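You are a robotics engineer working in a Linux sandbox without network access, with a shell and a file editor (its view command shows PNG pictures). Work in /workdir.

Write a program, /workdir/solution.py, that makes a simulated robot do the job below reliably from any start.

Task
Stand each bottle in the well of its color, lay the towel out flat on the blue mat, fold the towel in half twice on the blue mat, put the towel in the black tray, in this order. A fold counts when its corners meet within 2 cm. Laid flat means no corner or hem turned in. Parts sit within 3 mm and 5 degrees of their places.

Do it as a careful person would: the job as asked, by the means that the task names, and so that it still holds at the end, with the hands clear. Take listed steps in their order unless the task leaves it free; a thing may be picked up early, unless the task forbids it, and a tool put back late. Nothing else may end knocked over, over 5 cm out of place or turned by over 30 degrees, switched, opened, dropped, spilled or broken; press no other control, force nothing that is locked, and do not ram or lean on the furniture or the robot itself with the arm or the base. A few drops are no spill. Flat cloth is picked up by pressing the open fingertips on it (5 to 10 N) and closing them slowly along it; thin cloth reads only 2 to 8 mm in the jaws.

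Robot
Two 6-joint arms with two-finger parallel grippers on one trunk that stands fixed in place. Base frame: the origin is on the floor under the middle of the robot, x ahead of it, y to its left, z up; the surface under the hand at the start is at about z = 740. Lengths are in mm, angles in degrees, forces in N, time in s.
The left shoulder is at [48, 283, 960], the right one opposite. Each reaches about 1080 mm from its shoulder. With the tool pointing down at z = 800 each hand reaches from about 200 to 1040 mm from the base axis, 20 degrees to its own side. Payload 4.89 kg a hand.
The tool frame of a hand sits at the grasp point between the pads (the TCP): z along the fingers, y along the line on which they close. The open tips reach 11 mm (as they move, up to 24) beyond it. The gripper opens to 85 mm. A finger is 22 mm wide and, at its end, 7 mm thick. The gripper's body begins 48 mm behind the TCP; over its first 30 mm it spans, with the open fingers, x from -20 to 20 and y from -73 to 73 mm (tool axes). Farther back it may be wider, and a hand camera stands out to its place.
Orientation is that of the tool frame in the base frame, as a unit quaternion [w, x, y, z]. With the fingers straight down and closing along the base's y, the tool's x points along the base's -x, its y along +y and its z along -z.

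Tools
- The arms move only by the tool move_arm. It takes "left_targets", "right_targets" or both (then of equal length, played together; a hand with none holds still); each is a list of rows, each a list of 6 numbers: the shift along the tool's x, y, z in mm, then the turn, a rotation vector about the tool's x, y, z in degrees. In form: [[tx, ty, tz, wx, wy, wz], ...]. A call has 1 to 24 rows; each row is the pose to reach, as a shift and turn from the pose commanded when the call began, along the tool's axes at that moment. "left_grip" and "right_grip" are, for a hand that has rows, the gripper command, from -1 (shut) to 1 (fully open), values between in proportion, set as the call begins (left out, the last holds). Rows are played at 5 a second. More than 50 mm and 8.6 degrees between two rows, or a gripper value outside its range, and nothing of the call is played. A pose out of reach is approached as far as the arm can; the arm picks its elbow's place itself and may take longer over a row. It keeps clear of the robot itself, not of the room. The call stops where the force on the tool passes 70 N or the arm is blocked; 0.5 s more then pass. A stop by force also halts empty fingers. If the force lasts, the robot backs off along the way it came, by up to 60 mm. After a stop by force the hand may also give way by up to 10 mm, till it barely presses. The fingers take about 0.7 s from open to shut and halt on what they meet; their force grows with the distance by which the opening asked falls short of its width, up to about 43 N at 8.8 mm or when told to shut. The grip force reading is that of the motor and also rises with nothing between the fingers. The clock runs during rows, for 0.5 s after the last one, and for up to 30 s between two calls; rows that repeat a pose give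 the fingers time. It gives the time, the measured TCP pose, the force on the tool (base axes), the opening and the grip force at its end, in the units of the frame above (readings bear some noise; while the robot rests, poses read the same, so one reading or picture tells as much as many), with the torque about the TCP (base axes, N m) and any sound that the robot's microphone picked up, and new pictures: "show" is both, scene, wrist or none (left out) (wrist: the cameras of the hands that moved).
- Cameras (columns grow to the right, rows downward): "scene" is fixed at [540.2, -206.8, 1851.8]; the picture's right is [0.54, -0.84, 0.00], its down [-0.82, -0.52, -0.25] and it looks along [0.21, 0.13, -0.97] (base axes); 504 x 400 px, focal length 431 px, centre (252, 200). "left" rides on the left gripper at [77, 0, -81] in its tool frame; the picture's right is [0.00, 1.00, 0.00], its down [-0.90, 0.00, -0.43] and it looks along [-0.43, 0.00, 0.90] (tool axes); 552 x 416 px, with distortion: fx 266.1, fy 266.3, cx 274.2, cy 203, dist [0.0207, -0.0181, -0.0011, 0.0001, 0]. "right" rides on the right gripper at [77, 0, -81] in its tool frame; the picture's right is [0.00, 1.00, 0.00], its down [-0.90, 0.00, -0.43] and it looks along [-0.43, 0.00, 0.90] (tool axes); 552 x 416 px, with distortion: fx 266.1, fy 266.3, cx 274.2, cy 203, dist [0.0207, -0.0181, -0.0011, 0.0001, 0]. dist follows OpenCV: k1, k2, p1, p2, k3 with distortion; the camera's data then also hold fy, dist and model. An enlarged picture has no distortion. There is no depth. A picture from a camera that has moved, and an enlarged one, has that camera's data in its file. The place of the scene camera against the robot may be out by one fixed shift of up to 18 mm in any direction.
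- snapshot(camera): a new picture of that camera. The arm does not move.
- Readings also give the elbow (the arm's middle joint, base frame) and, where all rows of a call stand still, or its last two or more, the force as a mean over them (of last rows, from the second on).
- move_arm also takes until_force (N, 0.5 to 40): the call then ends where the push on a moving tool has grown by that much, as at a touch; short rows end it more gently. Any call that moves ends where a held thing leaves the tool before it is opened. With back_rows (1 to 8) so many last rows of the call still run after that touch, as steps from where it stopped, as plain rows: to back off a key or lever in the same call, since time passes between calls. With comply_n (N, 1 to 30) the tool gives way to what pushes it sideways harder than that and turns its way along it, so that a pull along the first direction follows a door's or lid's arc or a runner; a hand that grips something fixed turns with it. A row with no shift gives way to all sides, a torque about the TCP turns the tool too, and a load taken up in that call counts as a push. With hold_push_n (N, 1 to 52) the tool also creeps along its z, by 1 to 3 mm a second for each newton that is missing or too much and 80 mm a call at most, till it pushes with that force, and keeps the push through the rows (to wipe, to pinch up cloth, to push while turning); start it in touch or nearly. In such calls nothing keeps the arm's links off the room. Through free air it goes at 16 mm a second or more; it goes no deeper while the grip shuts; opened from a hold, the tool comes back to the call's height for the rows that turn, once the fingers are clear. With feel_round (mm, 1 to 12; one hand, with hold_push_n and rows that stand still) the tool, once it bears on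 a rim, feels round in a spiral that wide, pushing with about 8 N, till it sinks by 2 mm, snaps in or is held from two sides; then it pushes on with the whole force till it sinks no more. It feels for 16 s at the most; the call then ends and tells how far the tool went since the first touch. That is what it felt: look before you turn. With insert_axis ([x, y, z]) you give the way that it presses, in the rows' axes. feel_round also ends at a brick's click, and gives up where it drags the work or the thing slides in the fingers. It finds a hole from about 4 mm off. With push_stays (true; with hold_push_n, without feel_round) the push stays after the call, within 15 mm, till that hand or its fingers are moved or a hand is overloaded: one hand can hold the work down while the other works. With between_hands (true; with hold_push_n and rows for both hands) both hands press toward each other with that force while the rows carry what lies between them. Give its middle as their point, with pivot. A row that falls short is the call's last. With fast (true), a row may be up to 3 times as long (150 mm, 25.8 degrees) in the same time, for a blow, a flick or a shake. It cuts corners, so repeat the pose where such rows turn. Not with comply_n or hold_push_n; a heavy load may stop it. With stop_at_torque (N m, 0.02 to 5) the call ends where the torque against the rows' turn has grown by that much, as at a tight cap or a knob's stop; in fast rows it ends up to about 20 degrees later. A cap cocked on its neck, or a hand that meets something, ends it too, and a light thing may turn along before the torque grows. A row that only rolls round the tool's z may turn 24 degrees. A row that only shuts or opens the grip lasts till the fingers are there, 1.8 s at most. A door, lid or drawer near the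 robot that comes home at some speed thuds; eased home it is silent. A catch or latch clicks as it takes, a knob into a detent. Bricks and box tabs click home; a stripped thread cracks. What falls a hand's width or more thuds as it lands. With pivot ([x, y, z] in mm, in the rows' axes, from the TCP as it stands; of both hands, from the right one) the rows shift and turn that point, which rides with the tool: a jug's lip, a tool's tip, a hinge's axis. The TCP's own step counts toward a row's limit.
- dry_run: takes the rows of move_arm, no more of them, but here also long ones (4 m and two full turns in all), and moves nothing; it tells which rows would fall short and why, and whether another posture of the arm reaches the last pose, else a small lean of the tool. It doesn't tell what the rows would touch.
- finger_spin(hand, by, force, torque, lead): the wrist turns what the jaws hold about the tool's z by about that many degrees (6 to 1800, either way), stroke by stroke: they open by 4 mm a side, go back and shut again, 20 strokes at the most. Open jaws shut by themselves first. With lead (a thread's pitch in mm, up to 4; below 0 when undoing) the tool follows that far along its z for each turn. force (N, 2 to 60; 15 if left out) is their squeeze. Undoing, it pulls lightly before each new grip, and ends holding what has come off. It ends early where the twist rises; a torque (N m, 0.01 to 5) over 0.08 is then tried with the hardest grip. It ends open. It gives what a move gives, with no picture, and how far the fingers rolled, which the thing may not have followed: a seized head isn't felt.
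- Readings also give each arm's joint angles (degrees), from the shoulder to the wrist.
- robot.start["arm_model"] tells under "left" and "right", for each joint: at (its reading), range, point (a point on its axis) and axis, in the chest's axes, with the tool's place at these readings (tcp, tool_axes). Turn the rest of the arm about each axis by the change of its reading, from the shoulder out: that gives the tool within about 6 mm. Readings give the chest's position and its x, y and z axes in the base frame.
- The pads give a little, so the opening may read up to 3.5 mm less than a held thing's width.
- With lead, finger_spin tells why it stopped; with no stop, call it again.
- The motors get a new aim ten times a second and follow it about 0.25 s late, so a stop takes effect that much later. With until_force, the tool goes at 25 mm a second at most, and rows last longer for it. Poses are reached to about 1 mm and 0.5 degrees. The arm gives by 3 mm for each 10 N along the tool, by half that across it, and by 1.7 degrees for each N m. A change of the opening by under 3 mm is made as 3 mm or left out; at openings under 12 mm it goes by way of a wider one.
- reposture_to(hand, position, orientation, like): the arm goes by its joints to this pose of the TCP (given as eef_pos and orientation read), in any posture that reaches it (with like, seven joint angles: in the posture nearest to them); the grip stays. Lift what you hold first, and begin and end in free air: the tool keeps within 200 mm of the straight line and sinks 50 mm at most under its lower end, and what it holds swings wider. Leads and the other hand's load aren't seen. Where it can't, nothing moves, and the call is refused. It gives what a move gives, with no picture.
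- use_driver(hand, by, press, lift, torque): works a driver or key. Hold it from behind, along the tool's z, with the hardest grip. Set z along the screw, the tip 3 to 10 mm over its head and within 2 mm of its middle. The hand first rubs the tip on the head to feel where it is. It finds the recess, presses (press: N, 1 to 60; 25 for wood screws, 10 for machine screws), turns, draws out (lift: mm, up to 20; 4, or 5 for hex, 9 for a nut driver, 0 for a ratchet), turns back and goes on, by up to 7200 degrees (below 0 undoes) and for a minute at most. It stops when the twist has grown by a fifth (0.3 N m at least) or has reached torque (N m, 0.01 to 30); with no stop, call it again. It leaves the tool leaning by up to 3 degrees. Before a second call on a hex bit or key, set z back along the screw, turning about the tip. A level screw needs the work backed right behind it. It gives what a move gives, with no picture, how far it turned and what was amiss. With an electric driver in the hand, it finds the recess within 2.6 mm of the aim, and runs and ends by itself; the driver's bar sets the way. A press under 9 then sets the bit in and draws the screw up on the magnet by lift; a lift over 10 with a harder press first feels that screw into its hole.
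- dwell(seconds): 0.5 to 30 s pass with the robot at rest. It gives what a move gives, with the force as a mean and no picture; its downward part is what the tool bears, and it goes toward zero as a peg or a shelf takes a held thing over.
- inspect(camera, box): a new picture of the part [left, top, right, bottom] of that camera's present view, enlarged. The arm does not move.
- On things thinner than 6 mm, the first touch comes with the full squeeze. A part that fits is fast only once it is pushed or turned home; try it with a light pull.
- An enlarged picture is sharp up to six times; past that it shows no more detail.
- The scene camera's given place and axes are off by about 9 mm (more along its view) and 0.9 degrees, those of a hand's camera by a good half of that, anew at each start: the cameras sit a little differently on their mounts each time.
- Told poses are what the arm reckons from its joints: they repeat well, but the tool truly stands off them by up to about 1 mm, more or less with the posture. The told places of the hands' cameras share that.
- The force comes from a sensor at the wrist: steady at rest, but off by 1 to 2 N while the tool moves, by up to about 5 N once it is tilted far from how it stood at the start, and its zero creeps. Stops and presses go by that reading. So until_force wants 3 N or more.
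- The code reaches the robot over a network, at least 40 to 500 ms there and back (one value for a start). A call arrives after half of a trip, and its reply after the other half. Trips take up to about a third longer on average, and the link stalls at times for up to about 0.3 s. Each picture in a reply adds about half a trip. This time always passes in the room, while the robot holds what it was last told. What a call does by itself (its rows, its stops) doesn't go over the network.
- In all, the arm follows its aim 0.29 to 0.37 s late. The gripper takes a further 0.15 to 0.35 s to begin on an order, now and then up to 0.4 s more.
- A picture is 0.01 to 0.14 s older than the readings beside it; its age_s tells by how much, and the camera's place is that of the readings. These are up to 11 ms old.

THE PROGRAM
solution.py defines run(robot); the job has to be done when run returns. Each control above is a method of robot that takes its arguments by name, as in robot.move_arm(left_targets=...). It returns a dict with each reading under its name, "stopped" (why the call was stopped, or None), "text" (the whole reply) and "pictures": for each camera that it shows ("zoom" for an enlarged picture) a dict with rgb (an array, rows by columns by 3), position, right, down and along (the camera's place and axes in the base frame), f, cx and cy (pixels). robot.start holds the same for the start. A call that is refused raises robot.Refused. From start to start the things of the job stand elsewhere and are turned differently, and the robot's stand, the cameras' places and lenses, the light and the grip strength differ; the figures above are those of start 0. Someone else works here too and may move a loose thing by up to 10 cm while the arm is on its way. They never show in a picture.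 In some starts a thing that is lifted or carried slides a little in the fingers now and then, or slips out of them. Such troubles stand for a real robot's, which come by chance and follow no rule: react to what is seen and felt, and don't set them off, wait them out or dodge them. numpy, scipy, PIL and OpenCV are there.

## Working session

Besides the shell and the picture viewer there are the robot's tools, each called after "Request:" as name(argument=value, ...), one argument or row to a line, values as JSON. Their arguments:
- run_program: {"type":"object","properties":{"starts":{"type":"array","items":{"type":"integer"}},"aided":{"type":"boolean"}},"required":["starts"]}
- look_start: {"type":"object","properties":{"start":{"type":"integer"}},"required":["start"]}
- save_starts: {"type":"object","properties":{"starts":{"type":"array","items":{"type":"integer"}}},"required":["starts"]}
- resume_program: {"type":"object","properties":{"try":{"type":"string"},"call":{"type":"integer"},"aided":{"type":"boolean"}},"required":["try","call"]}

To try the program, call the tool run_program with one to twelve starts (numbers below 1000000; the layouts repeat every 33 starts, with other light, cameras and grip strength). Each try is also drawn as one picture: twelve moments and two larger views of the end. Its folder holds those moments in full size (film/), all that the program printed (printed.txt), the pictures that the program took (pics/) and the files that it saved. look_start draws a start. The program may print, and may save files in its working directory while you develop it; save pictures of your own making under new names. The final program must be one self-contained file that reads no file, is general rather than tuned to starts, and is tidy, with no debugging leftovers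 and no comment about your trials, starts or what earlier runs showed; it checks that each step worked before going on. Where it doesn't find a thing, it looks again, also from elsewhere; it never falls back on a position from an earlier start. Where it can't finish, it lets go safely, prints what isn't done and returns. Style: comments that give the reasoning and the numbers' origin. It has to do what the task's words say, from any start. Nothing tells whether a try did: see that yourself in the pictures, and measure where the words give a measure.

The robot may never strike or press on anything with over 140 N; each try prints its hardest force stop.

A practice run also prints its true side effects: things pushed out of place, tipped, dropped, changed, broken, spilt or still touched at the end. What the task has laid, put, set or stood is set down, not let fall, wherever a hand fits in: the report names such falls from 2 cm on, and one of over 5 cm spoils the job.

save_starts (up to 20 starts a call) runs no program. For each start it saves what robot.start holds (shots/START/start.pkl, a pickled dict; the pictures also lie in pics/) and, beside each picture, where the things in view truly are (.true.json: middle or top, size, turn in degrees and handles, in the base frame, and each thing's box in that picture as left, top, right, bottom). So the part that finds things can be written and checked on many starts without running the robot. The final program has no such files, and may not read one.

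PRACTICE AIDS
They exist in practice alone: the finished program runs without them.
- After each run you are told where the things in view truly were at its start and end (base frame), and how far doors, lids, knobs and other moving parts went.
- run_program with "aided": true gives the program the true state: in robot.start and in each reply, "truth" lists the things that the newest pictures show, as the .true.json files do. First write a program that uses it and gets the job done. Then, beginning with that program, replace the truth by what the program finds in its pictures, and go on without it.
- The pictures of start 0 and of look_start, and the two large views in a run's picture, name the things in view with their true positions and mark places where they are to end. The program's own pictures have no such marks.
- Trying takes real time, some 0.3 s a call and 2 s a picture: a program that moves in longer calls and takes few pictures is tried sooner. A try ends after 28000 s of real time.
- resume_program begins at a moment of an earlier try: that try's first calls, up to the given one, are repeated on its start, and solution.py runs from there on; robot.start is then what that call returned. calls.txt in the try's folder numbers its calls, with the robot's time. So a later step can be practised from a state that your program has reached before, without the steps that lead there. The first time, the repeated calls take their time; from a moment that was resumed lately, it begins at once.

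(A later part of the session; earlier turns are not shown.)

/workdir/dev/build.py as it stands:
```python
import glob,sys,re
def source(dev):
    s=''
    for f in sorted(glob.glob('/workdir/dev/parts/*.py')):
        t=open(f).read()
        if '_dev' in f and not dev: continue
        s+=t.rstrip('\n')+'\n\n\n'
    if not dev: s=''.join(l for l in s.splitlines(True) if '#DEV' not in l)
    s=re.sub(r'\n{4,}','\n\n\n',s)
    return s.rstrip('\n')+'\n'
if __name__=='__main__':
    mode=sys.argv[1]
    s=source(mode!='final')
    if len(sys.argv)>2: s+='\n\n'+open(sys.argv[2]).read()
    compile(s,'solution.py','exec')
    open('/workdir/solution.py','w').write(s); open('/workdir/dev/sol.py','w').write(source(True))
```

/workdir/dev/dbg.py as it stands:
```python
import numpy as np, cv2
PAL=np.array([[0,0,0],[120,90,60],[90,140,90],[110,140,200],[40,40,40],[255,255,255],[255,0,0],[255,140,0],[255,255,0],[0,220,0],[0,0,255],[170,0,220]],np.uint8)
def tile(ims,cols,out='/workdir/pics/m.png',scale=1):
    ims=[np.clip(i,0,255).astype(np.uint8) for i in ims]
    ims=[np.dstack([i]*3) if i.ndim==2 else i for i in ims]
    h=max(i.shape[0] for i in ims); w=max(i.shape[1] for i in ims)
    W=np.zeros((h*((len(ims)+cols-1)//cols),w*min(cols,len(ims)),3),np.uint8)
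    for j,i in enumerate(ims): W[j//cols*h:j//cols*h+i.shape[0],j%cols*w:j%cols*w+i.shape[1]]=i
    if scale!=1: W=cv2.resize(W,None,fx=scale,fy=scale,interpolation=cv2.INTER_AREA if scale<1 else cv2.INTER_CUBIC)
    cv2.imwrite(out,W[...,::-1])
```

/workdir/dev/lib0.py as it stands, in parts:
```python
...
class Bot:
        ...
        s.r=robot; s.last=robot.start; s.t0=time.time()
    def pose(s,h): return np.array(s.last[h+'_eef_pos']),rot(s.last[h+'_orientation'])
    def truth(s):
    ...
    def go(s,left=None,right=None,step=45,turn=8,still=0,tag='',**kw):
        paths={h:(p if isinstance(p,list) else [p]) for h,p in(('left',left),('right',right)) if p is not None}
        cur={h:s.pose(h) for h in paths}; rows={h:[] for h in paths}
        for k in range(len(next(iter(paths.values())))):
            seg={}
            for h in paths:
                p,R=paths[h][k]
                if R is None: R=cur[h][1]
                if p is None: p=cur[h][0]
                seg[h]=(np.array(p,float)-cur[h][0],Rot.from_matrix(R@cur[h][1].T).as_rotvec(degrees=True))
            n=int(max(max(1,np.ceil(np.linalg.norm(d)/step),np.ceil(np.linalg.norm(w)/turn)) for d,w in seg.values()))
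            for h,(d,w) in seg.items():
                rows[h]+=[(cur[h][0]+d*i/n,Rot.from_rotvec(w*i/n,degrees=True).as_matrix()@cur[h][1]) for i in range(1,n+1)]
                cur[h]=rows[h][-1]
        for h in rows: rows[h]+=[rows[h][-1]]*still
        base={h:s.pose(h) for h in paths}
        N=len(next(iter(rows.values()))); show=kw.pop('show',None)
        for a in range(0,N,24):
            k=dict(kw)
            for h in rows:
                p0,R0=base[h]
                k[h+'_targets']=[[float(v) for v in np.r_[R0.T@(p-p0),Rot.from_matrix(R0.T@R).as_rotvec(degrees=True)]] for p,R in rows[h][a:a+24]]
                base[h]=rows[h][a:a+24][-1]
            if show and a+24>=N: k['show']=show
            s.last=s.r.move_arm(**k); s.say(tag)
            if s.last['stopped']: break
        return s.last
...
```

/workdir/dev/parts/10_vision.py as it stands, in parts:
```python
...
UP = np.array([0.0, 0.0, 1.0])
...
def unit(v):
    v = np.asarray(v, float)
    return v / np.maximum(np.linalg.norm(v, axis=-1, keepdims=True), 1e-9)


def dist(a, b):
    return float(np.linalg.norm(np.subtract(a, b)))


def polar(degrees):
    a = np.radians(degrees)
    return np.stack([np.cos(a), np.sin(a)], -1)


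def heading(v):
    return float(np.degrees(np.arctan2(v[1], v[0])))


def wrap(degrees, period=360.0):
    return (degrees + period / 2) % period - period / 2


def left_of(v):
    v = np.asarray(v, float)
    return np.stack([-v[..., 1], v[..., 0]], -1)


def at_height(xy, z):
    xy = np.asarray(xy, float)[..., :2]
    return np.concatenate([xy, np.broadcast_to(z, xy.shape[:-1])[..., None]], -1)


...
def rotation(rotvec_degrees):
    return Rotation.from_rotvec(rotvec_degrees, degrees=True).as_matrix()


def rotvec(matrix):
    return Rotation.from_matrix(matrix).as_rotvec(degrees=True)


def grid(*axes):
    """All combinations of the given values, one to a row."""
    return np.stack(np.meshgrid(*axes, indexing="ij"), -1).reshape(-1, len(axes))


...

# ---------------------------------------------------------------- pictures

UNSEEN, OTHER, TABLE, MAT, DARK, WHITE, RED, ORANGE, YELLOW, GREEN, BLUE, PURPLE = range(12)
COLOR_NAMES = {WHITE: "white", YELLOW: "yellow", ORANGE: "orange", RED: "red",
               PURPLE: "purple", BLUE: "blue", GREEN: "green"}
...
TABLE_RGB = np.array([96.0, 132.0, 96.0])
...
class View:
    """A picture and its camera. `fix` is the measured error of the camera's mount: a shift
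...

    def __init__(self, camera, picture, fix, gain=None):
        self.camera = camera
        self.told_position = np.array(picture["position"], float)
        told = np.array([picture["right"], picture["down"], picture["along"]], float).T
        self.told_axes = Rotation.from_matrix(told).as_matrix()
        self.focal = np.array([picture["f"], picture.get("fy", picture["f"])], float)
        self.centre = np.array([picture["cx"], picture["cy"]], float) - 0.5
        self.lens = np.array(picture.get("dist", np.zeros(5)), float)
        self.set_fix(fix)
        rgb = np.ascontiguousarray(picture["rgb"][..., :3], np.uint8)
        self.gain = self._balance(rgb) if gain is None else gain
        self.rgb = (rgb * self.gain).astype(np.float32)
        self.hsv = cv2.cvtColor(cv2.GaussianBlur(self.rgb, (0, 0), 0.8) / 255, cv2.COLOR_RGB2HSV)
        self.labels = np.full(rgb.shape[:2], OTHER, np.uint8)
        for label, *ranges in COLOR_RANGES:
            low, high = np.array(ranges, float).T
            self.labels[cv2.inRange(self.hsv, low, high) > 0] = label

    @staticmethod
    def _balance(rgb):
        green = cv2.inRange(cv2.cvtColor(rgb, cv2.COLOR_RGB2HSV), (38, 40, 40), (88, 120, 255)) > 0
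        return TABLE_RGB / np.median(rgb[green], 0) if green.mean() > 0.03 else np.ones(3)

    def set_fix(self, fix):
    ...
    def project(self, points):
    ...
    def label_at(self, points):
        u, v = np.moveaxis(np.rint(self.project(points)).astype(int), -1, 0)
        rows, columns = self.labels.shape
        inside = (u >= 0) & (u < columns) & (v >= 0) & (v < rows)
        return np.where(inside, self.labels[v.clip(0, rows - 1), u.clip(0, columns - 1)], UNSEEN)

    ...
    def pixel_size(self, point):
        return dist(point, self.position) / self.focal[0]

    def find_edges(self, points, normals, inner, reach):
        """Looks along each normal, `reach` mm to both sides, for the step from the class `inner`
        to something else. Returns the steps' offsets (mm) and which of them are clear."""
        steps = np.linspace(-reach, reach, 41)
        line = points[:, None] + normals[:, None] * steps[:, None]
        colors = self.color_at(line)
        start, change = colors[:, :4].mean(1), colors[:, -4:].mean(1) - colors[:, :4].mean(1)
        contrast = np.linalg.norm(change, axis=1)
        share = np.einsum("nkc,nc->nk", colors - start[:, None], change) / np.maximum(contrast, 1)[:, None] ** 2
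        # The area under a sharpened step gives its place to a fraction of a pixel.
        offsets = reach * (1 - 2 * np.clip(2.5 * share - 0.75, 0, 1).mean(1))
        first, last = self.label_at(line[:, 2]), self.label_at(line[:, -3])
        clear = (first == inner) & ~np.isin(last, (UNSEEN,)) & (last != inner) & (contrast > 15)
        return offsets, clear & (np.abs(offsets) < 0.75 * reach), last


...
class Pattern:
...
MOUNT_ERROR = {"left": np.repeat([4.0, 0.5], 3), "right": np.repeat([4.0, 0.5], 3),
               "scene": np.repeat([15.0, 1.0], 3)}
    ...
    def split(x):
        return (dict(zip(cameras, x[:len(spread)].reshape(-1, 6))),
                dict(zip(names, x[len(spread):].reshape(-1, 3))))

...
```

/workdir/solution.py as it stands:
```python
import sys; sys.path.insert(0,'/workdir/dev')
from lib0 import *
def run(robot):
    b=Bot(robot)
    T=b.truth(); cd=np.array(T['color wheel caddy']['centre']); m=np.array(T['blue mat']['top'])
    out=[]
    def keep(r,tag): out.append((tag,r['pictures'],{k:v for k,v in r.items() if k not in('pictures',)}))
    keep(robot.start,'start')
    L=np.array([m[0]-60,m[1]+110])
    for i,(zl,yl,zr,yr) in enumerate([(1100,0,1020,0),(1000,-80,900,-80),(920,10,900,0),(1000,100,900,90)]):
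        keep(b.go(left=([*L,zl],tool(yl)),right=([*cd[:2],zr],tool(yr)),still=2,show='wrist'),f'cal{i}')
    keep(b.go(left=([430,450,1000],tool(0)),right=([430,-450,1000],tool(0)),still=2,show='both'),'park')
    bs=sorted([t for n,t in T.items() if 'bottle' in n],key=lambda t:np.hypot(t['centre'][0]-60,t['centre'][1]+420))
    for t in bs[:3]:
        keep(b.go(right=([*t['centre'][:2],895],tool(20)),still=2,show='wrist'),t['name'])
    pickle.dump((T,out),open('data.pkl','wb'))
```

View /workdir/pics/m.png

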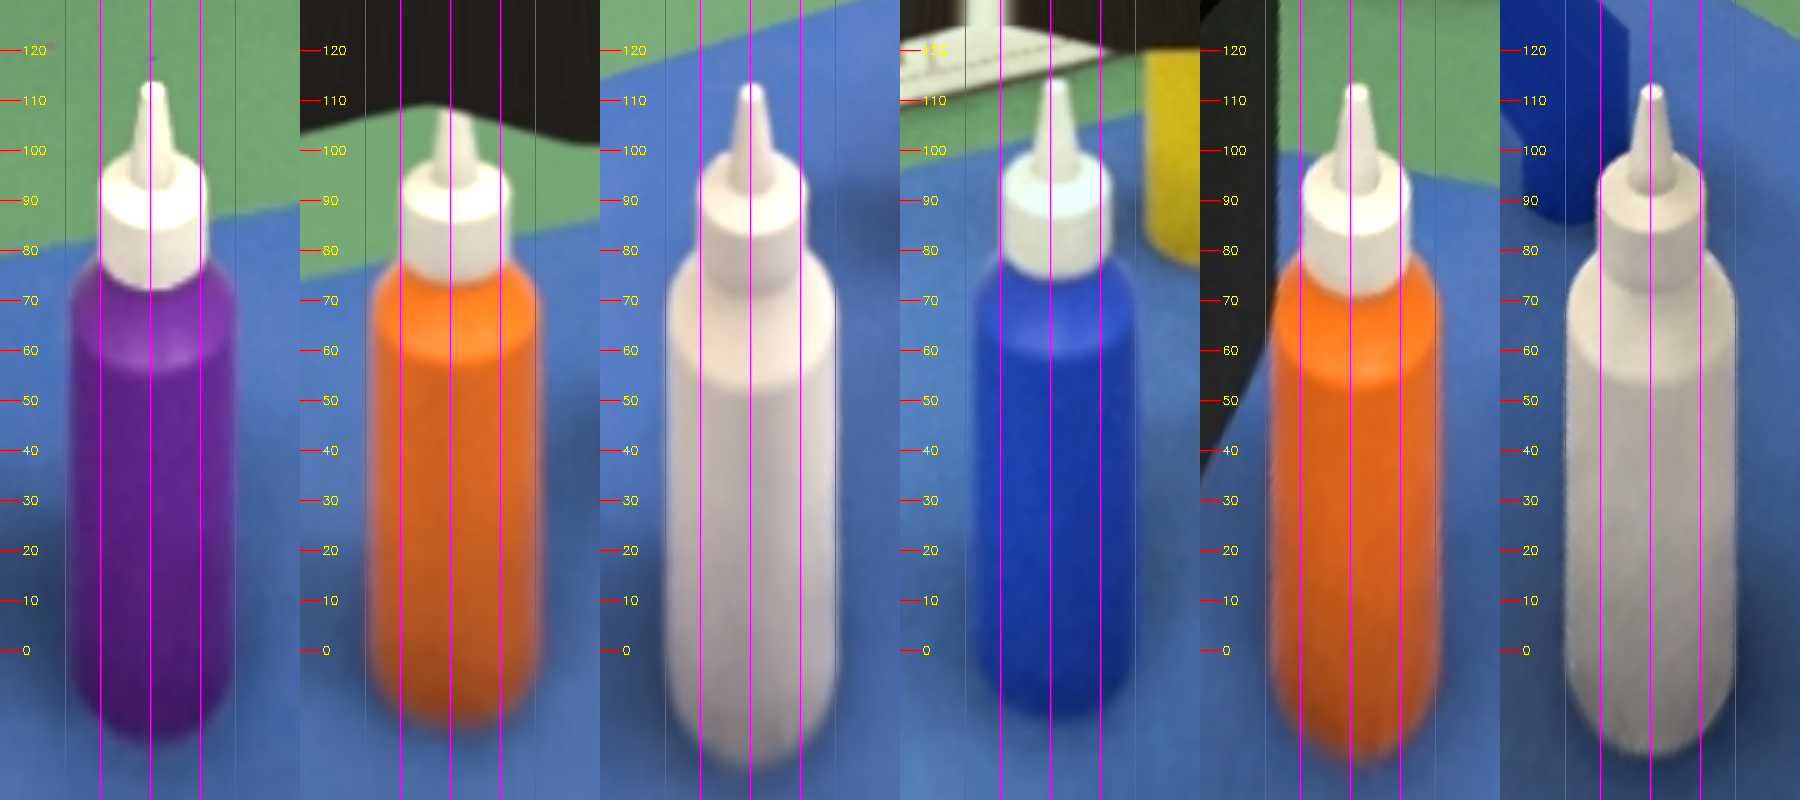

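```bash
cd /workdir/dev && cat > parts/20_motion.py <<'EOF'
# ---------------------------------------------------------------- arms

HANDS = ("left", "right")
SIDE = {"left": 1.0, "right": -1.0}
FINGERS_DOWN = np.diag([-1.0, 1.0, -1.0])
CAMERA_IN_TOOL = np.array([77.0, 0.0, -81.0])
OPEN = 85.0


class Pose(NamedTuple):
    point: np.ndarray
    axes: np.ndarray

    def shifted(self, by):
        return Pose(self.point + by, self.axes)

    def raised_to(self, z):
        return Pose(at_height(self.point, z), self.axes)


def tool_axes(yaw, tilt=0.0, toward=None):
    """Fingers down with the camera on the side opposite to the heading `yaw`, then leaned so
    that the tips point `tilt` degrees toward the heading `toward` (by default `yaw`)."""
    axis = at_height(-left_of(polar(yaw if toward is None else toward)), 0.0)
    return rotation(axis * tilt) @ rotation(UP * yaw) @ FINGERS_DOWN


def turn_between(a, b):
    """Rotation vector (degrees) of the shortest turn from direction a to direction b."""
    axis = np.cross(a, b)
    return unit(axis) * np.degrees(np.arctan2(np.linalg.norm(axis), np.dot(a, b)))


class Arm:
    """Reach of one arm in its working posture (elbow up), from the robot's own arm model."""

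    def __init__(self, hand, start):
        model = start["arm_model"][hand]
        joints = np.array(model["point"], float)
        self.base = np.array(start["chest position"], float) + joints[0]
        self.sideways = (joints[5] - joints[0]) @ np.array(model["axis"][1])
        across = np.array(model["axis"][1])

        def span(a, b):
            step = joints[b] - joints[a]
            return np.linalg.norm(step - across * (step @ across))

        self.stretch = span(1, 3) + span(3, 4)
        self.wrist = span(5, 6)
        self.hand = dist(model["tcp"], joints[6])

    def posture(self, pose):
        """Heading of the arm's plane, length of the stretched part, and the last two joints."""
        z = pose.axes[:, 2]
        centre = pose.point - self.hand * z - self.base
        radius = max(np.hypot(*centre[:2]), abs(self.sideways) + 1)
        plane = heading(centre) - np.degrees(np.arcsin(self.sideways / radius))
        across = at_height(left_of(polar(plane)), 0.0)
        link = unit(np.cross(z, across))
        length = np.linalg.norm(centre - across * self.sideways - link * self.wrist)
        roll = np.degrees(np.arctan2(pose.axes[:, 1] @ link, -pose.axes[:, 0] @ link))
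        return plane, length, np.degrees(np.arccos(z @ across)), roll

    def reaches(self, pose, spare=12.0):
        """With `spare` mm left in the elbow, clear of the wrist's dead points and the roll's stops."""
        _, length, bend, roll = self.posture(pose)
        return 260 < length < self.stretch - spare and 22 < bend < 158 and abs(roll) < 165

    def coordinates(self, pose):
        """Point, lean and yaw. The yaw is counted so that a straight blend of two such
        vectors never takes the roll joint across its stop."""
        lean = turn_between(-UP, pose.axes[:, 2])
        yaw = heading(-(rotation(-lean) @ pose.axes)[:, 0])
        plane, _, _, roll = self.posture(pose)
        near = plane - roll
        return np.r_[pose.point, lean, near + wrap(yaw - near)]

    @staticmethod
    def pose(coordinates):
        return Pose(coordinates[:3], rotation(coordinates[3:6]) @ tool_axes(coordinates[6]))


class Body:
    """The robot: moves in the base frame, and pictures with the cameras' measured fixes."""

    def __init__(self, robot):
        self.robot = robot
        self.state = robot.start
        self.arms = {hand: Arm(hand, robot.start) for hand in HANDS}
        self.fixes = {camera: np.zeros(6) for camera in MOUNT_ERROR}
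        self.gains = {}

    def pose(self, hand):
        w, x, y, z = self.state[hand + "_orientation"]
        return Pose(np.array(self.state[hand + "_eef_pos"], float), Rotation.from_quat([x, y, z, w]).as_matrix())

    def width(self, hand):
        return self.state[hand + "_width"]

    def force(self, hand):
        return np.array(self.state[hand + "_force"], float)

    def _rows(self, paths, step, turn):
        """Cuts the paths (lists of poses, equally long) into rows of at most `step` mm and `turn` degrees."""
        knots = {hand: np.array([self.arms[hand].coordinates(p) for p in [self.pose(hand), *path]])
                 for hand, path in paths.items()}
        counts = 1
        for k in knots.values():
            change = np.diff(k, axis=0)
            # A pure roll may be 24 degrees a row, any other turn 8.6.
            rolls_only = np.linalg.norm(change[:, :6], axis=1) < 1.5
            angle = np.linalg.norm(change[:, 3:6], axis=1) + np.abs(change[:, 6])
            need = np.maximum(np.linalg.norm(change[:, :3], axis=1) / step, angle / turn)
            counts = np.maximum(counts, np.ceil(need - 1e-6).astype(int))
        times = np.concatenate([i + np.arange(1, n + 1) / n for i, n in enumerate(counts)])
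        if len(times) > 2:      # ease into the end, so that the arm does not swing past it
            times = np.r_[times[:-1], times[-1] - 0.3 * (times[-1] - times[-2]), times[-1]]
        return {hand: [Arm.pose(np.array([np.interp(t, np.arange(len(k)), c) for c in k.T])) for t in times]
                for hand, k in knots.items()}

    def move(self, paths, step=45.0, turn=8.0, rest=0, widths=None, show=None, **options):
        """Moves each hand to its pose, or through its list of poses, and waits `rest` rows.
        Returns why the robot stopped early, or None."""
        paths = {hand: [path] if isinstance(path, Pose) else list(path) for hand, path in paths.items()}
        rows = {hand: r + r[-1:] * rest for hand, r in self._rows(paths, step, turn).items()}
        for hand, width in (widths or {}).items():
            options[hand + "_grip"] = float(np.clip(2 * width / OPEN - 1, -1, 1))
        origin = {hand: self.pose(hand) for hand in rows}
        total = len(next(iter(rows.values())))
        for first in range(0, total, 24):
            call = dict(options)
            for hand, (point, axes) in origin.items():
                part = rows[hand][first:first + 24]
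                call[hand + "_targets"] = [[*map(float, (p.point - point) @ axes), *map(float, rotvec(axes.T @ p.axes))]
                                           for p in part]
                origin[hand] = part[-1]
            if show and first + 24 >= total:
                call["show"] = show
            self.state = self.robot.move_arm(**call)
            log_state(self, {h: r[-1].point for h, r in rows.items()}, options)  #DEV
            if self.state["stopped"]:
                break
        return self.state["stopped"]

    def stay(self, hands, rows=1, **options):
        """Rows that stand still: to open or shut the fingers, or to press."""
        return self.move({hand: self.pose(hand) for hand in hands}, rest=rows - 1, **options)

    def settle(self, hand, pose, within=0.5):
        """Makes up for the millimetre or so by which a move falls beside its aim."""
        for _ in range(2):
            if dist(self.pose(hand).point, pose.point) > within:
                self.move({hand: pose}, rest=1)

    def view(self, camera):
        """The picture that came with the last move, or else a new one."""
        picture = (self.state.get("pictures") or {}).get(camera)
        if picture is None:
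            picture = self.robot.snapshot(camera=camera)["pictures"][camera]
        return self._view(camera, picture)

    def _view(self, camera, picture):
        view = View(camera, picture, self.fixes[camera], self.gains.get(camera))
        self.gains[camera] = view.gain
        keep_view(view, picture, self)  #DEV
        return view

    def close_up(self, whole, points):
        """An enlarged picture of the part of the view `whole` in which these points lie."""
        pixels = whole.project(points).reshape(-1, 2)
        size = np.array(whole.labels.shape[::-1], float)
        half = size / 2 * np.clip((np.ptp(pixels, axis=0) / size).max(), 1 / 6, 1)
        middle = np.clip((pixels.min(0) + pixels.max(0)) / 2, half, size - half)
        box = [int(round(c)) for c in (*(middle - half), *(middle + half))]
        return self._view(whole.camera, self.robot.inspect(camera=whole.camera, box=box)["pictures"]["zoom"])


def hand_points(width):
    """Points on the outside of a hand (tool frame): fingers, their links, body and camera."""
    parts = [grid([-11, 0, 11], side * (width / 2 + np.array([0, thick])), [z])
             for side in (-1, 1) for z, thick in ((22, 7), (10, 9), (-2, 11), (-14, 14))]
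    parts += [grid([-15, 0, 15], side * (width / 2 + np.linspace(0, thick, 4)), [z])
              for side in (-1, 1) for z, thick in ((-24, 20), (-36, 28))]
    parts.append(grid([-20, 0, 20], np.linspace(-68, 68, 12), [-48, -63, -78]))
    parts.append(grid(np.linspace(-38, 38, 7), np.linspace(-38, 38, 7), [-80, -110, -140]))
    parts.append(CAMERA_IN_TOOL + grid([-24, -12, 0, 12, 24], [-24, -12, 0, 12, 24], [-30, -10, 10]))
    return np.concatenate(parts).astype(float)
EOF
python3 - <<'EOF'
s=open('parts/20_motion.py').read()
s=s.replace("""            # A pure roll may be 24 degrees a row, any other turn 8.6.
            rolls_only = np.linalg.norm(change[:, :6], axis=1) < 1.5
""","")
open('parts/20_motion.py','w').write(s)
s=open('parts/10_vision.py').read()
s=s.replace('def __init__(self, camera, picture, fix, gain=None):','def __init__(self, camera, picture, fix, last_gain=None):')
s=s.replace("self.gain = self._balance(rgb) if gain is None else gain","self.gain = self._balance(rgb, last_gain)")
s=s.replace('''    def _balance(rgb):
''','''    def _balance(rgb, last_gain):
        """Gains that undo the light and the camera's cast; the last ones if too little table shows."""
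''')
s=s.replace("        return TABLE_RGB / np.median(rgb[green], 0) if green.mean() > 0.03 else np.ones(3)\n","""        if green.mean() > 0.1:
            return TABLE_RGB / np.median(rgb[green], 0)
        return np.ones(3) if last_gain is None else last_gain
""")
s=s.replace("~np.isin(last, (UNSEEN,))","(last != UNSEEN)")
open('parts/10_vision.py','w').write(s)
EOF
cat > parts/00_head.py <<'EOF'
from typing import NamedTuple

import cv2
import numpy as np
from scipy.optimize import least_squares
from scipy.spatial.transform import Rotation
EOF
cat > parts/05_dev.py <<'EOF'
import time as _time, pickle as _pickle
_T0 = _time.time()
_NV = [0]
LOGFILE = "log.txt"
np.set_printoptions(precision=1, suppress=True, linewidth=220)


def log(*a):
    if LOGFILE is None:
        print(*a)
        return
    with open(LOGFILE, "a") as f:
        print(*a, file=f)


_CALLS = [0]


def log_state(b, aims, options):
    r = b.state
    extra = [l for l in r["text"].split("\n") if not l.startswith(("clock", "left", "right", "chest"))]
    log(f"  [{r['clock']:.1f}s/{_time.time() - _T0:.0f}]",
        *[f"{h[0].upper()}{np.array(r[h + '_eef_pos'])} e{np.array(r[h + '_eef_pos']) - aims[h]} F{np.array(r[h + '_force'])} w{r[h + '_width']}" for h in aims],
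        {k: (round(v, 2) if isinstance(v, float) else v) for k, v in options.items()} or "", extra or "")


def keep_view(view, picture, b):
    _NV[0] += 1
    view.number = _NV[0]
    log(f"  view {_NV[0]} {view.camera}")
    with open(f"v{_NV[0]:03d}.pkl", "wb") as f:
        _pickle.dump(dict(camera=view.camera, picture=picture, fix=b.fixes[view.camera], gain=view.gain,
                          state={k: v for k, v in b.state.items() if k != "pictures"}), f)


def truth(b, name):
    for t in b.state.get("truth") or []:
        if name in t["name"]:
            return t
    return {}
EOF
cat > parts/30_bottle_vision.py <<'EOF'
# ---------------------------------------------------------------- finding bottles

# A bottle's radius at heights above its bottom, measured in pictures: body, shoulder, cap, nozzle.
BOTTLE_RADIUS, BOTTLE_HEIGHT = 17.0, 112.0
BOTTLE_PROFILE = ((0, 68, 80, 92, 95, 112), (17, 17, 11, 11, 5, 2.5))


class Bottle(NamedTuple):
    color: int
    foot: np.ndarray    # middle of its bottom
    axis: np.ndarray

    @property
    def upright(self):
        return self.axis[2] > 0.9

    def point(self, height):
        return self.foot + self.axis * height

    def distance(self, points):
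        """Roughly how far points are outside the bottle."""
        height = (points - self.foot) @ self.axis
        inside = np.clip(height, 0, BOTTLE_HEIGHT)
        radial = np.linalg.norm(points - self.point(height[..., None]), axis=-1) - np.interp(inside, *BOTTLE_PROFILE)
        return np.where(height == inside, radial, np.hypot(np.maximum(radial, 0), height - inside))


def facing(view, feet, axes):
    """Unit vectors across the bottles: toward the camera, and sideways."""
    toward = view.position - feet
    toward = unit(toward - axes * (toward * axes).sum(-1, keepdims=True))
    return toward, np.cross(axes, toward)


def bottle_scores(view, color, feet, axes):
    """How well a bottle at each place explains the picture, from 0 to 1."""
    toward, side = facing(view, feet, axes)

    def labels(spots):      # height, radius, angle from the side that faces the camera
        h, r, (c, s) = spots[:, 0:1], spots[:, 1:2], polar(spots[:, 2]).T[..., None]
        return view.label_at(feet[:, None] + h * axes[:, None] + r * (c * toward[:, None] + s * side[:, None]))

    body = labels(np.r_[grid([8, 25, 42, 60], [16], [-40, 0, 40]), grid([71], [15], [-45, 0, 45])]) == color
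    cap = labels(np.r_[grid([87], [10], [-40, 0, 40]), grid([93, 104], [0], [0])]) == WHITE
    beside = labels(np.r_[grid([10, 35, 60], [24], [-90, 90]), grid([-9], [21], [-25, 25])]) != color
    beside_cap = labels(grid([108], [15], [-90, 90])) != WHITE
    return body.mean(1) * (0.4 + 0.6 * cap.mean(1)) * (0.3 + 0.6 * beside.mean(1) + 0.1 * beside_cap.mean(1))


def bottle_edges(view, bottle):
    """Outline of a bottle for this camera: points, outward normals, tangents and classes inside."""
    toward, side = facing(view, bottle.foot, bottle.axis)
    offset = view.position - bottle.foot
    graze = np.degrees(np.arccos(min(BOTTLE_RADIUS / max(offset @ toward, 1), 1)))
    flanks = grid(np.arange(6, 64, 4), [BOTTLE_RADIUS], [-graze, graze])
    bottom = grid([0.5], [16.3], np.arange(-60, 61, 8))
    collar = grid([80.5], [11], np.arange(-60, 61, 12))
    crown = grid([92], [11], [105, 115, 125, 135, -105, -115, -125, -135])
    spots = np.r_[flanks, bottom, collar, crown]
    c, s = polar(spots[:, 2]).T[..., None]
    radial = c * toward + s * side
    points = bottle.point(spots[:, 0:1]) + spots[:, 1:2] * radial
    tangents = np.cross(bottle.axis, radial)
    tangents[:len(flanks)] = bottle.axis
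    # The normals are set square to the line of sight, so that a millimetre is one on the picture too.
    normals = unit(np.cross(tangents, points - view.position))
    normals *= np.sign((normals * radial).sum(1, keepdims=True))
    inner = np.repeat([bottle.color, WHITE], [len(flanks) + len(bottom), len(collar) + len(crown)])
    return points, normals, inner


def fit_bottle(view, bottle, shifts, turn_axis=None, pivot=None):
    """Moves the bottle along the directions `shifts`, and turns it about `turn_axis` through
    `pivot`, till its outline fits. Returns it with the share of the outline that was found."""
    size = view.pixel_size(bottle.point(50))
    for reach in np.maximum([7, 5, 3.5, 3], 4 * size):
        points, normals, inner = bottle_edges(view, bottle)
        offsets, clear, _ = view.find_edges(points, normals, inner, reach)
        if clear.sum() < 10:
            return bottle, 0.0
        motions = [np.broadcast_to(shift, points.shape) for shift in shifts]
        if turn_axis is not None:
            motions.append(np.cross(turn_axis, points - pivot) * np.radians(1))
        effect = np.stack([(motion * normals).sum(1) for motion in motions], 1)[clear]
        step = least_squares(lambda x: np.r_[effect @ x - offsets[clear], 0.1 * x], np.zeros(len(motions)),
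                             loss="soft_l1", f_scale=size / 2).x
        foot, axis = bottle.foot, bottle.axis
        if turn_axis is not None:
            turn = rotation(turn_axis * step[-1])
            foot, axis = pivot + turn @ (foot - pivot), turn @ axis
        bottle = Bottle(bottle.color, foot + step[:len(shifts)] @ np.array(shifts), axis)
    return bottle, float((clear & (np.abs(offsets) < 1.5)).mean())


def find_bottle(view, color, places, lying=False):
    """The bottle of this color, standing or lying at one of these points of the surface, and its score."""
    if lying:
        middles = places + UP * BOTTLE_RADIUS
        middles = middles[view.label_at(middles) == color]
        middles = middles[::len(middles) // 600 + 1]
        directions = at_height(polar(np.arange(0, 360, 10)), 0.0)
        axes = np.tile(directions, (len(middles), 1))
        feet = np.repeat(middles, len(directions), axis=0) - axes * 34
    else:
        feet = places[np.isin(view.label_at(places + UP * 20), (color, WHITE))]
        axes = np.broadcast_to(UP, feet.shape)
    if not len(feet):
        return None, 0.0
    scores = bottle_scores(view, color, feet, axes)
    best = scores.argmax()
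    bottle = Bottle(color, feet[best], axes[best])
    turn = (UP, bottle.point(34)) if lying else ()
    bottle, outline = fit_bottle(view, bottle, np.eye(3)[:2], *turn)
    score = max(scores[best], bottle_scores(view, color, bottle.foot[None], bottle.axis[None])[0])
    return bottle, score * min(1.0, 0.6 + outline)
EOF
cat > t3.py <<'EOF'
import build,pickle,time
from dbg import *
exec(build.source(True))
np.set_printoptions(precision=2)
CAL=pickle.load(open('cal.pkl','rb'))
places=at_height(grid(np.arange(590,1080,5),np.arange(-700,700,5)),742.)
for s in (0,1,6,7,15,16):
    T,out=pickle.load(open(f'/workdir/runs/005_start{s}/data.pkl','rb'))
    t0=time.time()
    for i,cam in ((1,'left'),(2,'left'),(1,'right'),(6,'right'),(7,'right')):
        v=View(cam,out[i][1][cam],CAL[s][0][cam]); line=f'{s} {i}{cam[0]} '
        for c,n in COLOR_NAMES.items():
            b,sc=find_bottle(v,c,places); bl,sl=find_bottle(v,c,places,True)
            e=dist(b.foot[:2],T[n+' squeeze bottle']['centre'][:2]) if b else -1
            line+=f'{n[0]}:{sc:.2f}/{sl:.2f} e{e:<5.1f} '
        print(line)
print(time.time()-t0)
st=pickle.load(open('/workdir/shots/0/start.pkl','rb'))
for h in HANDS:
    a=Arm(h,st); print(vars(a))
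    for tag,p,r in out[1:7]:
        w,x,y,z=r[h+'_orientation']; P=Pose(np.array(r[h+'_eef_pos']),Rotation.from_quat([x,y,z,w]).as_matrix())
        print(np.array(a.posture(P)),r[h+'_joint angles'],a.coordinates(P)[3:])
EOF
python3 t3.py
```

```text
0 1l w:1.00/0.82 e0.6   y:1.00/0.74 e1.7   o:1.00/0.51 e1.2   r:1.00/0.78 e0.2   p:1.00/0.47 e1.0   b:1.00/0.87 e0.7   g:0.93/0.29 e0.7   
0 2l w:1.00/0.68 e0.7   y:1.00/0.69 e1.3   o:1.00/0.76 e1.5   r:1.00/0.79 e0.3   p:1.00/0.89 e0.9   b:0.93/0.95 e0.5   g:1.00/0.23 e0.5   
0 1r w:0.49/0.80 e651.8 y:0.28/0.35 e546.6 o:0.60/0.74 e2.6   r:1.00/0.62 e2.8   p:0.37/0.46 e1.8   b:1.00/0.92 e1.4   g:0.16/0.21 e475.2 
0 6r w:0.29/0.47 e135.8 y:0.24/0.34 e4.9   o:0.93/0.32 e0.8   r:0.88/0.53 e1.9   p:1.00/0.93 e0.5   b:0.76/0.53 e1.1   g:0.00/0.00 e237.3 
0 7r w:0.33/0.75 e216.2 y:0.03/0.00 e294.7 o:1.00/0.38 e1.5   r:1.00/0.68 e1.3   p:1.00/0.89 e1.3   b:1.00/0.35 e0.2   g:0.15/0.41 e26.6  
1 1l w:1.00/0.65 e1.0   y:1.00/0.52 e1.7   o:1.00/0.50 e0.7   r:1.00/0.82 e1.9   p:1.00/0.61 e0.9   b:1.00/0.71 e1.2   g:1.00/0.80 e1.4   
1 2l w:1.00/0.79 e1.3   y:1.00/0.77 e2.2   o:1.00/0.51 e0.7   r:0.93/0.71 e2.7   p:1.00/0.80 e1.3   b:1.00/0.88 e1.6   g:1.00/0.77 e3.1   
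1 1r w:0.47/0.82 e470.2 y:1.00/0.93 e1.1   o:0.25/0.28 e416.3 r:1.00/0.89 e0.2   p:1.00/0.89 e0.5   b:1.00/0.79 e0.5   g:1.00/0.57 e0.2   
1 6r w:0.41/0.54 e138.3 y:1.00/0.83 e0.7   o:0.18/0.44 e456.2 r:1.00/0.57 e0.5   p:1.00/0.80 e0.8   b:0.24/0.24 e0.2   g:1.00/0.32 e0.1   
1 7r w:0.42/0.54 e241.2 y:1.00/0.37 e0.8   o:0.47/0.46 e0.7   r:0.06/0.11 e12.5  p:1.00/0.72 e0.6   b:1.00/0.71 e0.4   g:1.00/0.13 e0.4   
6 1l w:1.00/0.70 e0.4   y:1.00/0.69 e1.1   o:0.87/0.37 e1.5   r:1.00/0.68 e1.0   p:1.00/0.59 e0.7   b:1.00/0.70 e0.7   g:1.00/0.79 e0.7   
6 2l w:1.00/0.98 e0.2   y:1.00/0.75 e0.9   o:1.00/0.71 e0.9   r:1.00/0.82 e0.5   p:1.00/0.76 e0.0   b:0.27/0.31 e0.6   g:1.00/0.82 e0.4   
6 1r w:0.55/0.70 e239.8 y:1.00/0.81 e1.6   o:0.29/0.33 e2.1   r:1.00/0.74 e1.3   p:0.34/0.31 e492.6 b:0.25/0.34 e5.1   g:1.00/0.89 e1.2   
6 6r w:0.71/0.92 e3.8   y:1.00/0.28 e0.8   o:1.00/0.57 e1.1   r:0.40/0.26 e0.8   p:0.06/0.32 e453.7 b:0.24/0.37 e0.6   g:1.00/0.82 e0.7   
6 7r w:0.32/0.70 e242.7 y:0.39/0.33 e1.0   o:1.00/0.89 e1.3   r:1.00/0.76 e1.0   p:0.05/0.04 e76.3  b:0.67/0.65 e3.1   g:1.00/0.29 e1.0   
7 1l w:1.00/0.69 e0.3   y:1.00/0.59 e1.3   o:1.00/0.51 e0.7   r:0.93/0.13 e0.5   p:1.00/0.56 e0.7   b:1.00/0.93 e0.2   g:1.00/0.16 e0.7   
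7 2l w:1.00/0.89 e1.0   y:1.00/0.75 e2.3   o:1.00/0.64 e0.2   r:1.00/0.26 e0.5   p:1.00/0.56 e0.7   b:1.00/0.62 e0.5   g:1.00/0.67 e0.9   
7 1r w:1.00/0.91 e1.3   y:1.00/0.78 e0.6   o:1.00/0.64 e1.4   r:0.19/0.32 e426.4 p:0.36/0.34 e489.7 b:0.26/0.18 e274.9 g:0.76/0.88 e1.0   
7 6r w:1.00/0.79 e0.4   y:0.93/0.35 e0.5   o:0.64/0.58 e1.4   r:0.37/0.34 e0.9   p:0.23/0.21 e461.2 b:0.93/0.62 e0.2   g:1.00/0.75 e0.6   
7 7r w:0.42/0.53 e0.4   y:1.00/0.68 e0.5   o:1.00/0.57 e1.0   r:0.06/0.08 e17.5  p:0.82/0.52 e0.1   b:0.82/0.47 e0.9   g:1.00/0.36 e0.7   
15 1l w:1.00/1.00 e2.2   y:1.00/0.72 e3.0   o:1.00/0.62 e1.7   r:0.93/0.27 e1.8   p:1.00/0.59 e0.6   b:1.00/0.57 e1.9   g:1.00/0.26 e1.7   
15 2l w:1.00/0.94 e1.2   y:0.95/0.93 e1.7   o:1.00/0.77 e1.0   r:1.00/0.64 e0.7   p:1.00/0.98 e0.2   b:1.00/0.89 e0.9   g:0.93/0.32 e0.7   
15 1r w:0.50/0.91 e750.4 y:0.45/0.53 e3.7   o:1.00/0.89 e1.4   r:0.13/0.30 e336.7 p:1.00/0.95 e1.0   b:0.73/1.00 e2.3   g:0.37/0.30 e478.4 
15 6r w:0.35/0.54 e325.6 y:0.35/0.44 e4.2   o:1.00/0.69 e1.1   r:0.19/0.11 e2.4   p:1.00/0.37 e1.1   b:1.00/0.71 e2.5   g:0.66/0.74 e2.8   
15 7r w:0.46/0.68 e339.6 y:0.76/0.86 e3.0   o:0.76/0.25 e0.7   r:1.00/0.84 e1.7   p:1.00/0.15 e1.3   b:1.00/0.68 e1.8   g:0.15/0.28 e2.6   
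16 1l w:1.00/0.92 e1.0   y:1.00/0.76 e2.2   o:1.00/0.72 e0.5   r:1.00/0.51 e0.8   p:1.00/0.09 e0.4   b:1.00/0.59 e1.1   g:1.00/0.28 e0.9   
16 2l w:0.54/0.48 e93.6  y:0.80/0.72 e2.4   o:1.00/0.79 e1.1   r:1.00/0.89 e1.5   p:1.00/0.25 e1.7   b:1.00/0.90 e1.4   g:0.93/0.28 e1.9   
16 1r w:1.00/0.88 e2.2   y:1.00/0.89 e0.9   o:0.49/0.43 e1.1   r:1.00/0.80 e0.8   p:0.15/0.29 e408.9 b:1.00/0.80 e0.4   g:0.31/0.34 e461.7 
16 6r w:0.47/0.80 e76.9  y:1.00/0.85 e1.0   o:0.27/0.40 e1.1   r:1.00/0.82 e1.0   p:0.30/0.19 e1.7   b:1.00/0.38 e0.5   g:0.10/0.20 e424.3 
16 7r w:0.88/0.57 e0.9   y:1.00/0.37 e0.5   o:0.05/0.12 e26.4  r:0.88/0.69 e0.5   p:0.37/0.35 e1.1   b:1.00/0.21 e0.5   g:0.88/0.51 e0.9   
1.423051357269287
{'base': array([ 59.8, 419.9, 960.1]), 'sideways': np.float64(-134.00224), 'stretch': np.float64(817.0657268030318), 'wrist': np.float64(141.40703526792916), 'hand': 142.10028149162832}
[-20.47 737.74  90.03 -20.36] [20.5, 62.2, 0.0, 1.1, 63.4, 90.0, 20.4] [-0.11 -0.23  0.   -0.11]
[-20.62 728.63  90.25  59.08] [20.6, 57.4, 0.0, 24.9, 82.3, 89.8, -59.1] [ -0.25   0.06   0.   -79.7 ]
[-20.72 713.8   89.74 -30.71] [20.7, 57.1, 0.0, 37.0, 93.9, 90.2, 30.7] [ 0.33  0.14 -0.    9.98]
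[ -20.71  728.3    89.93 -120.52] [20.7, 57.4, 0.0, 24.9, 82.4, 90.1, 120.5] [ 0.01 -0.16  0.   99.82]
[ 25.9  273.03  90.16  25.78] [-25.9, -17.3, 0.0, 125.8, 108.4, 89.9, -25.8] [-0.23  0.11  0.    0.11]
[ 25.79 274.02  90.16  25.68] [-25.8, -17.2, 0.0, 125.7, 108.3, 89.9, -25.7] [-0.23  0.11  0.    0.11]
{'base': array([  59.8, -420.1,  960.1]), 'sideways': np.float64(133.96423000000001), 'stretch': np.float64(816.9287516061021), 'wrist': np.float64(141.49512217484656), 'hand': 142.00003521126322}
[-13.4  552.55  90.   -13.29] [-13.4, 24.1, 0.0, 78.6, 102.7, 90.1, -13.3] [ 0.   -0.    0.   -0.11]
[-13.41 521.85  90.    66.61] [-13.4, 29.9, 0.0, 88.4, 118.1, 90.0, 66.5] [  0.06   0.25  -0.   -80.02]
[-13.45 520.6   89.75 -13.34] [-13.5, 29.7, 0.0, 88.8, 118.6, 89.8, -13.4] [ 0.23 -0.11  0.   -0.11]
[ -13.45  520.73   89.96 -103.37] [-13.4, 29.7, 0.0, 88.7, 118.5, 90.0, -103.4] [-0.   -0.16  0.   89.92]
[-25.72 273.47  90.41 -26.06] [-25.7, -17.2, 0.0, 125.7, 108.7, 90.3, -26.1] [-0.46 -0.    0.    0.34]
[  5.11 555.04  89.53 -15.03] [5.1, 34.2, 0.0, 82.1, 116.4, 89.6, -15.0] [ 0.47 -0.03  0.   20.15]
```

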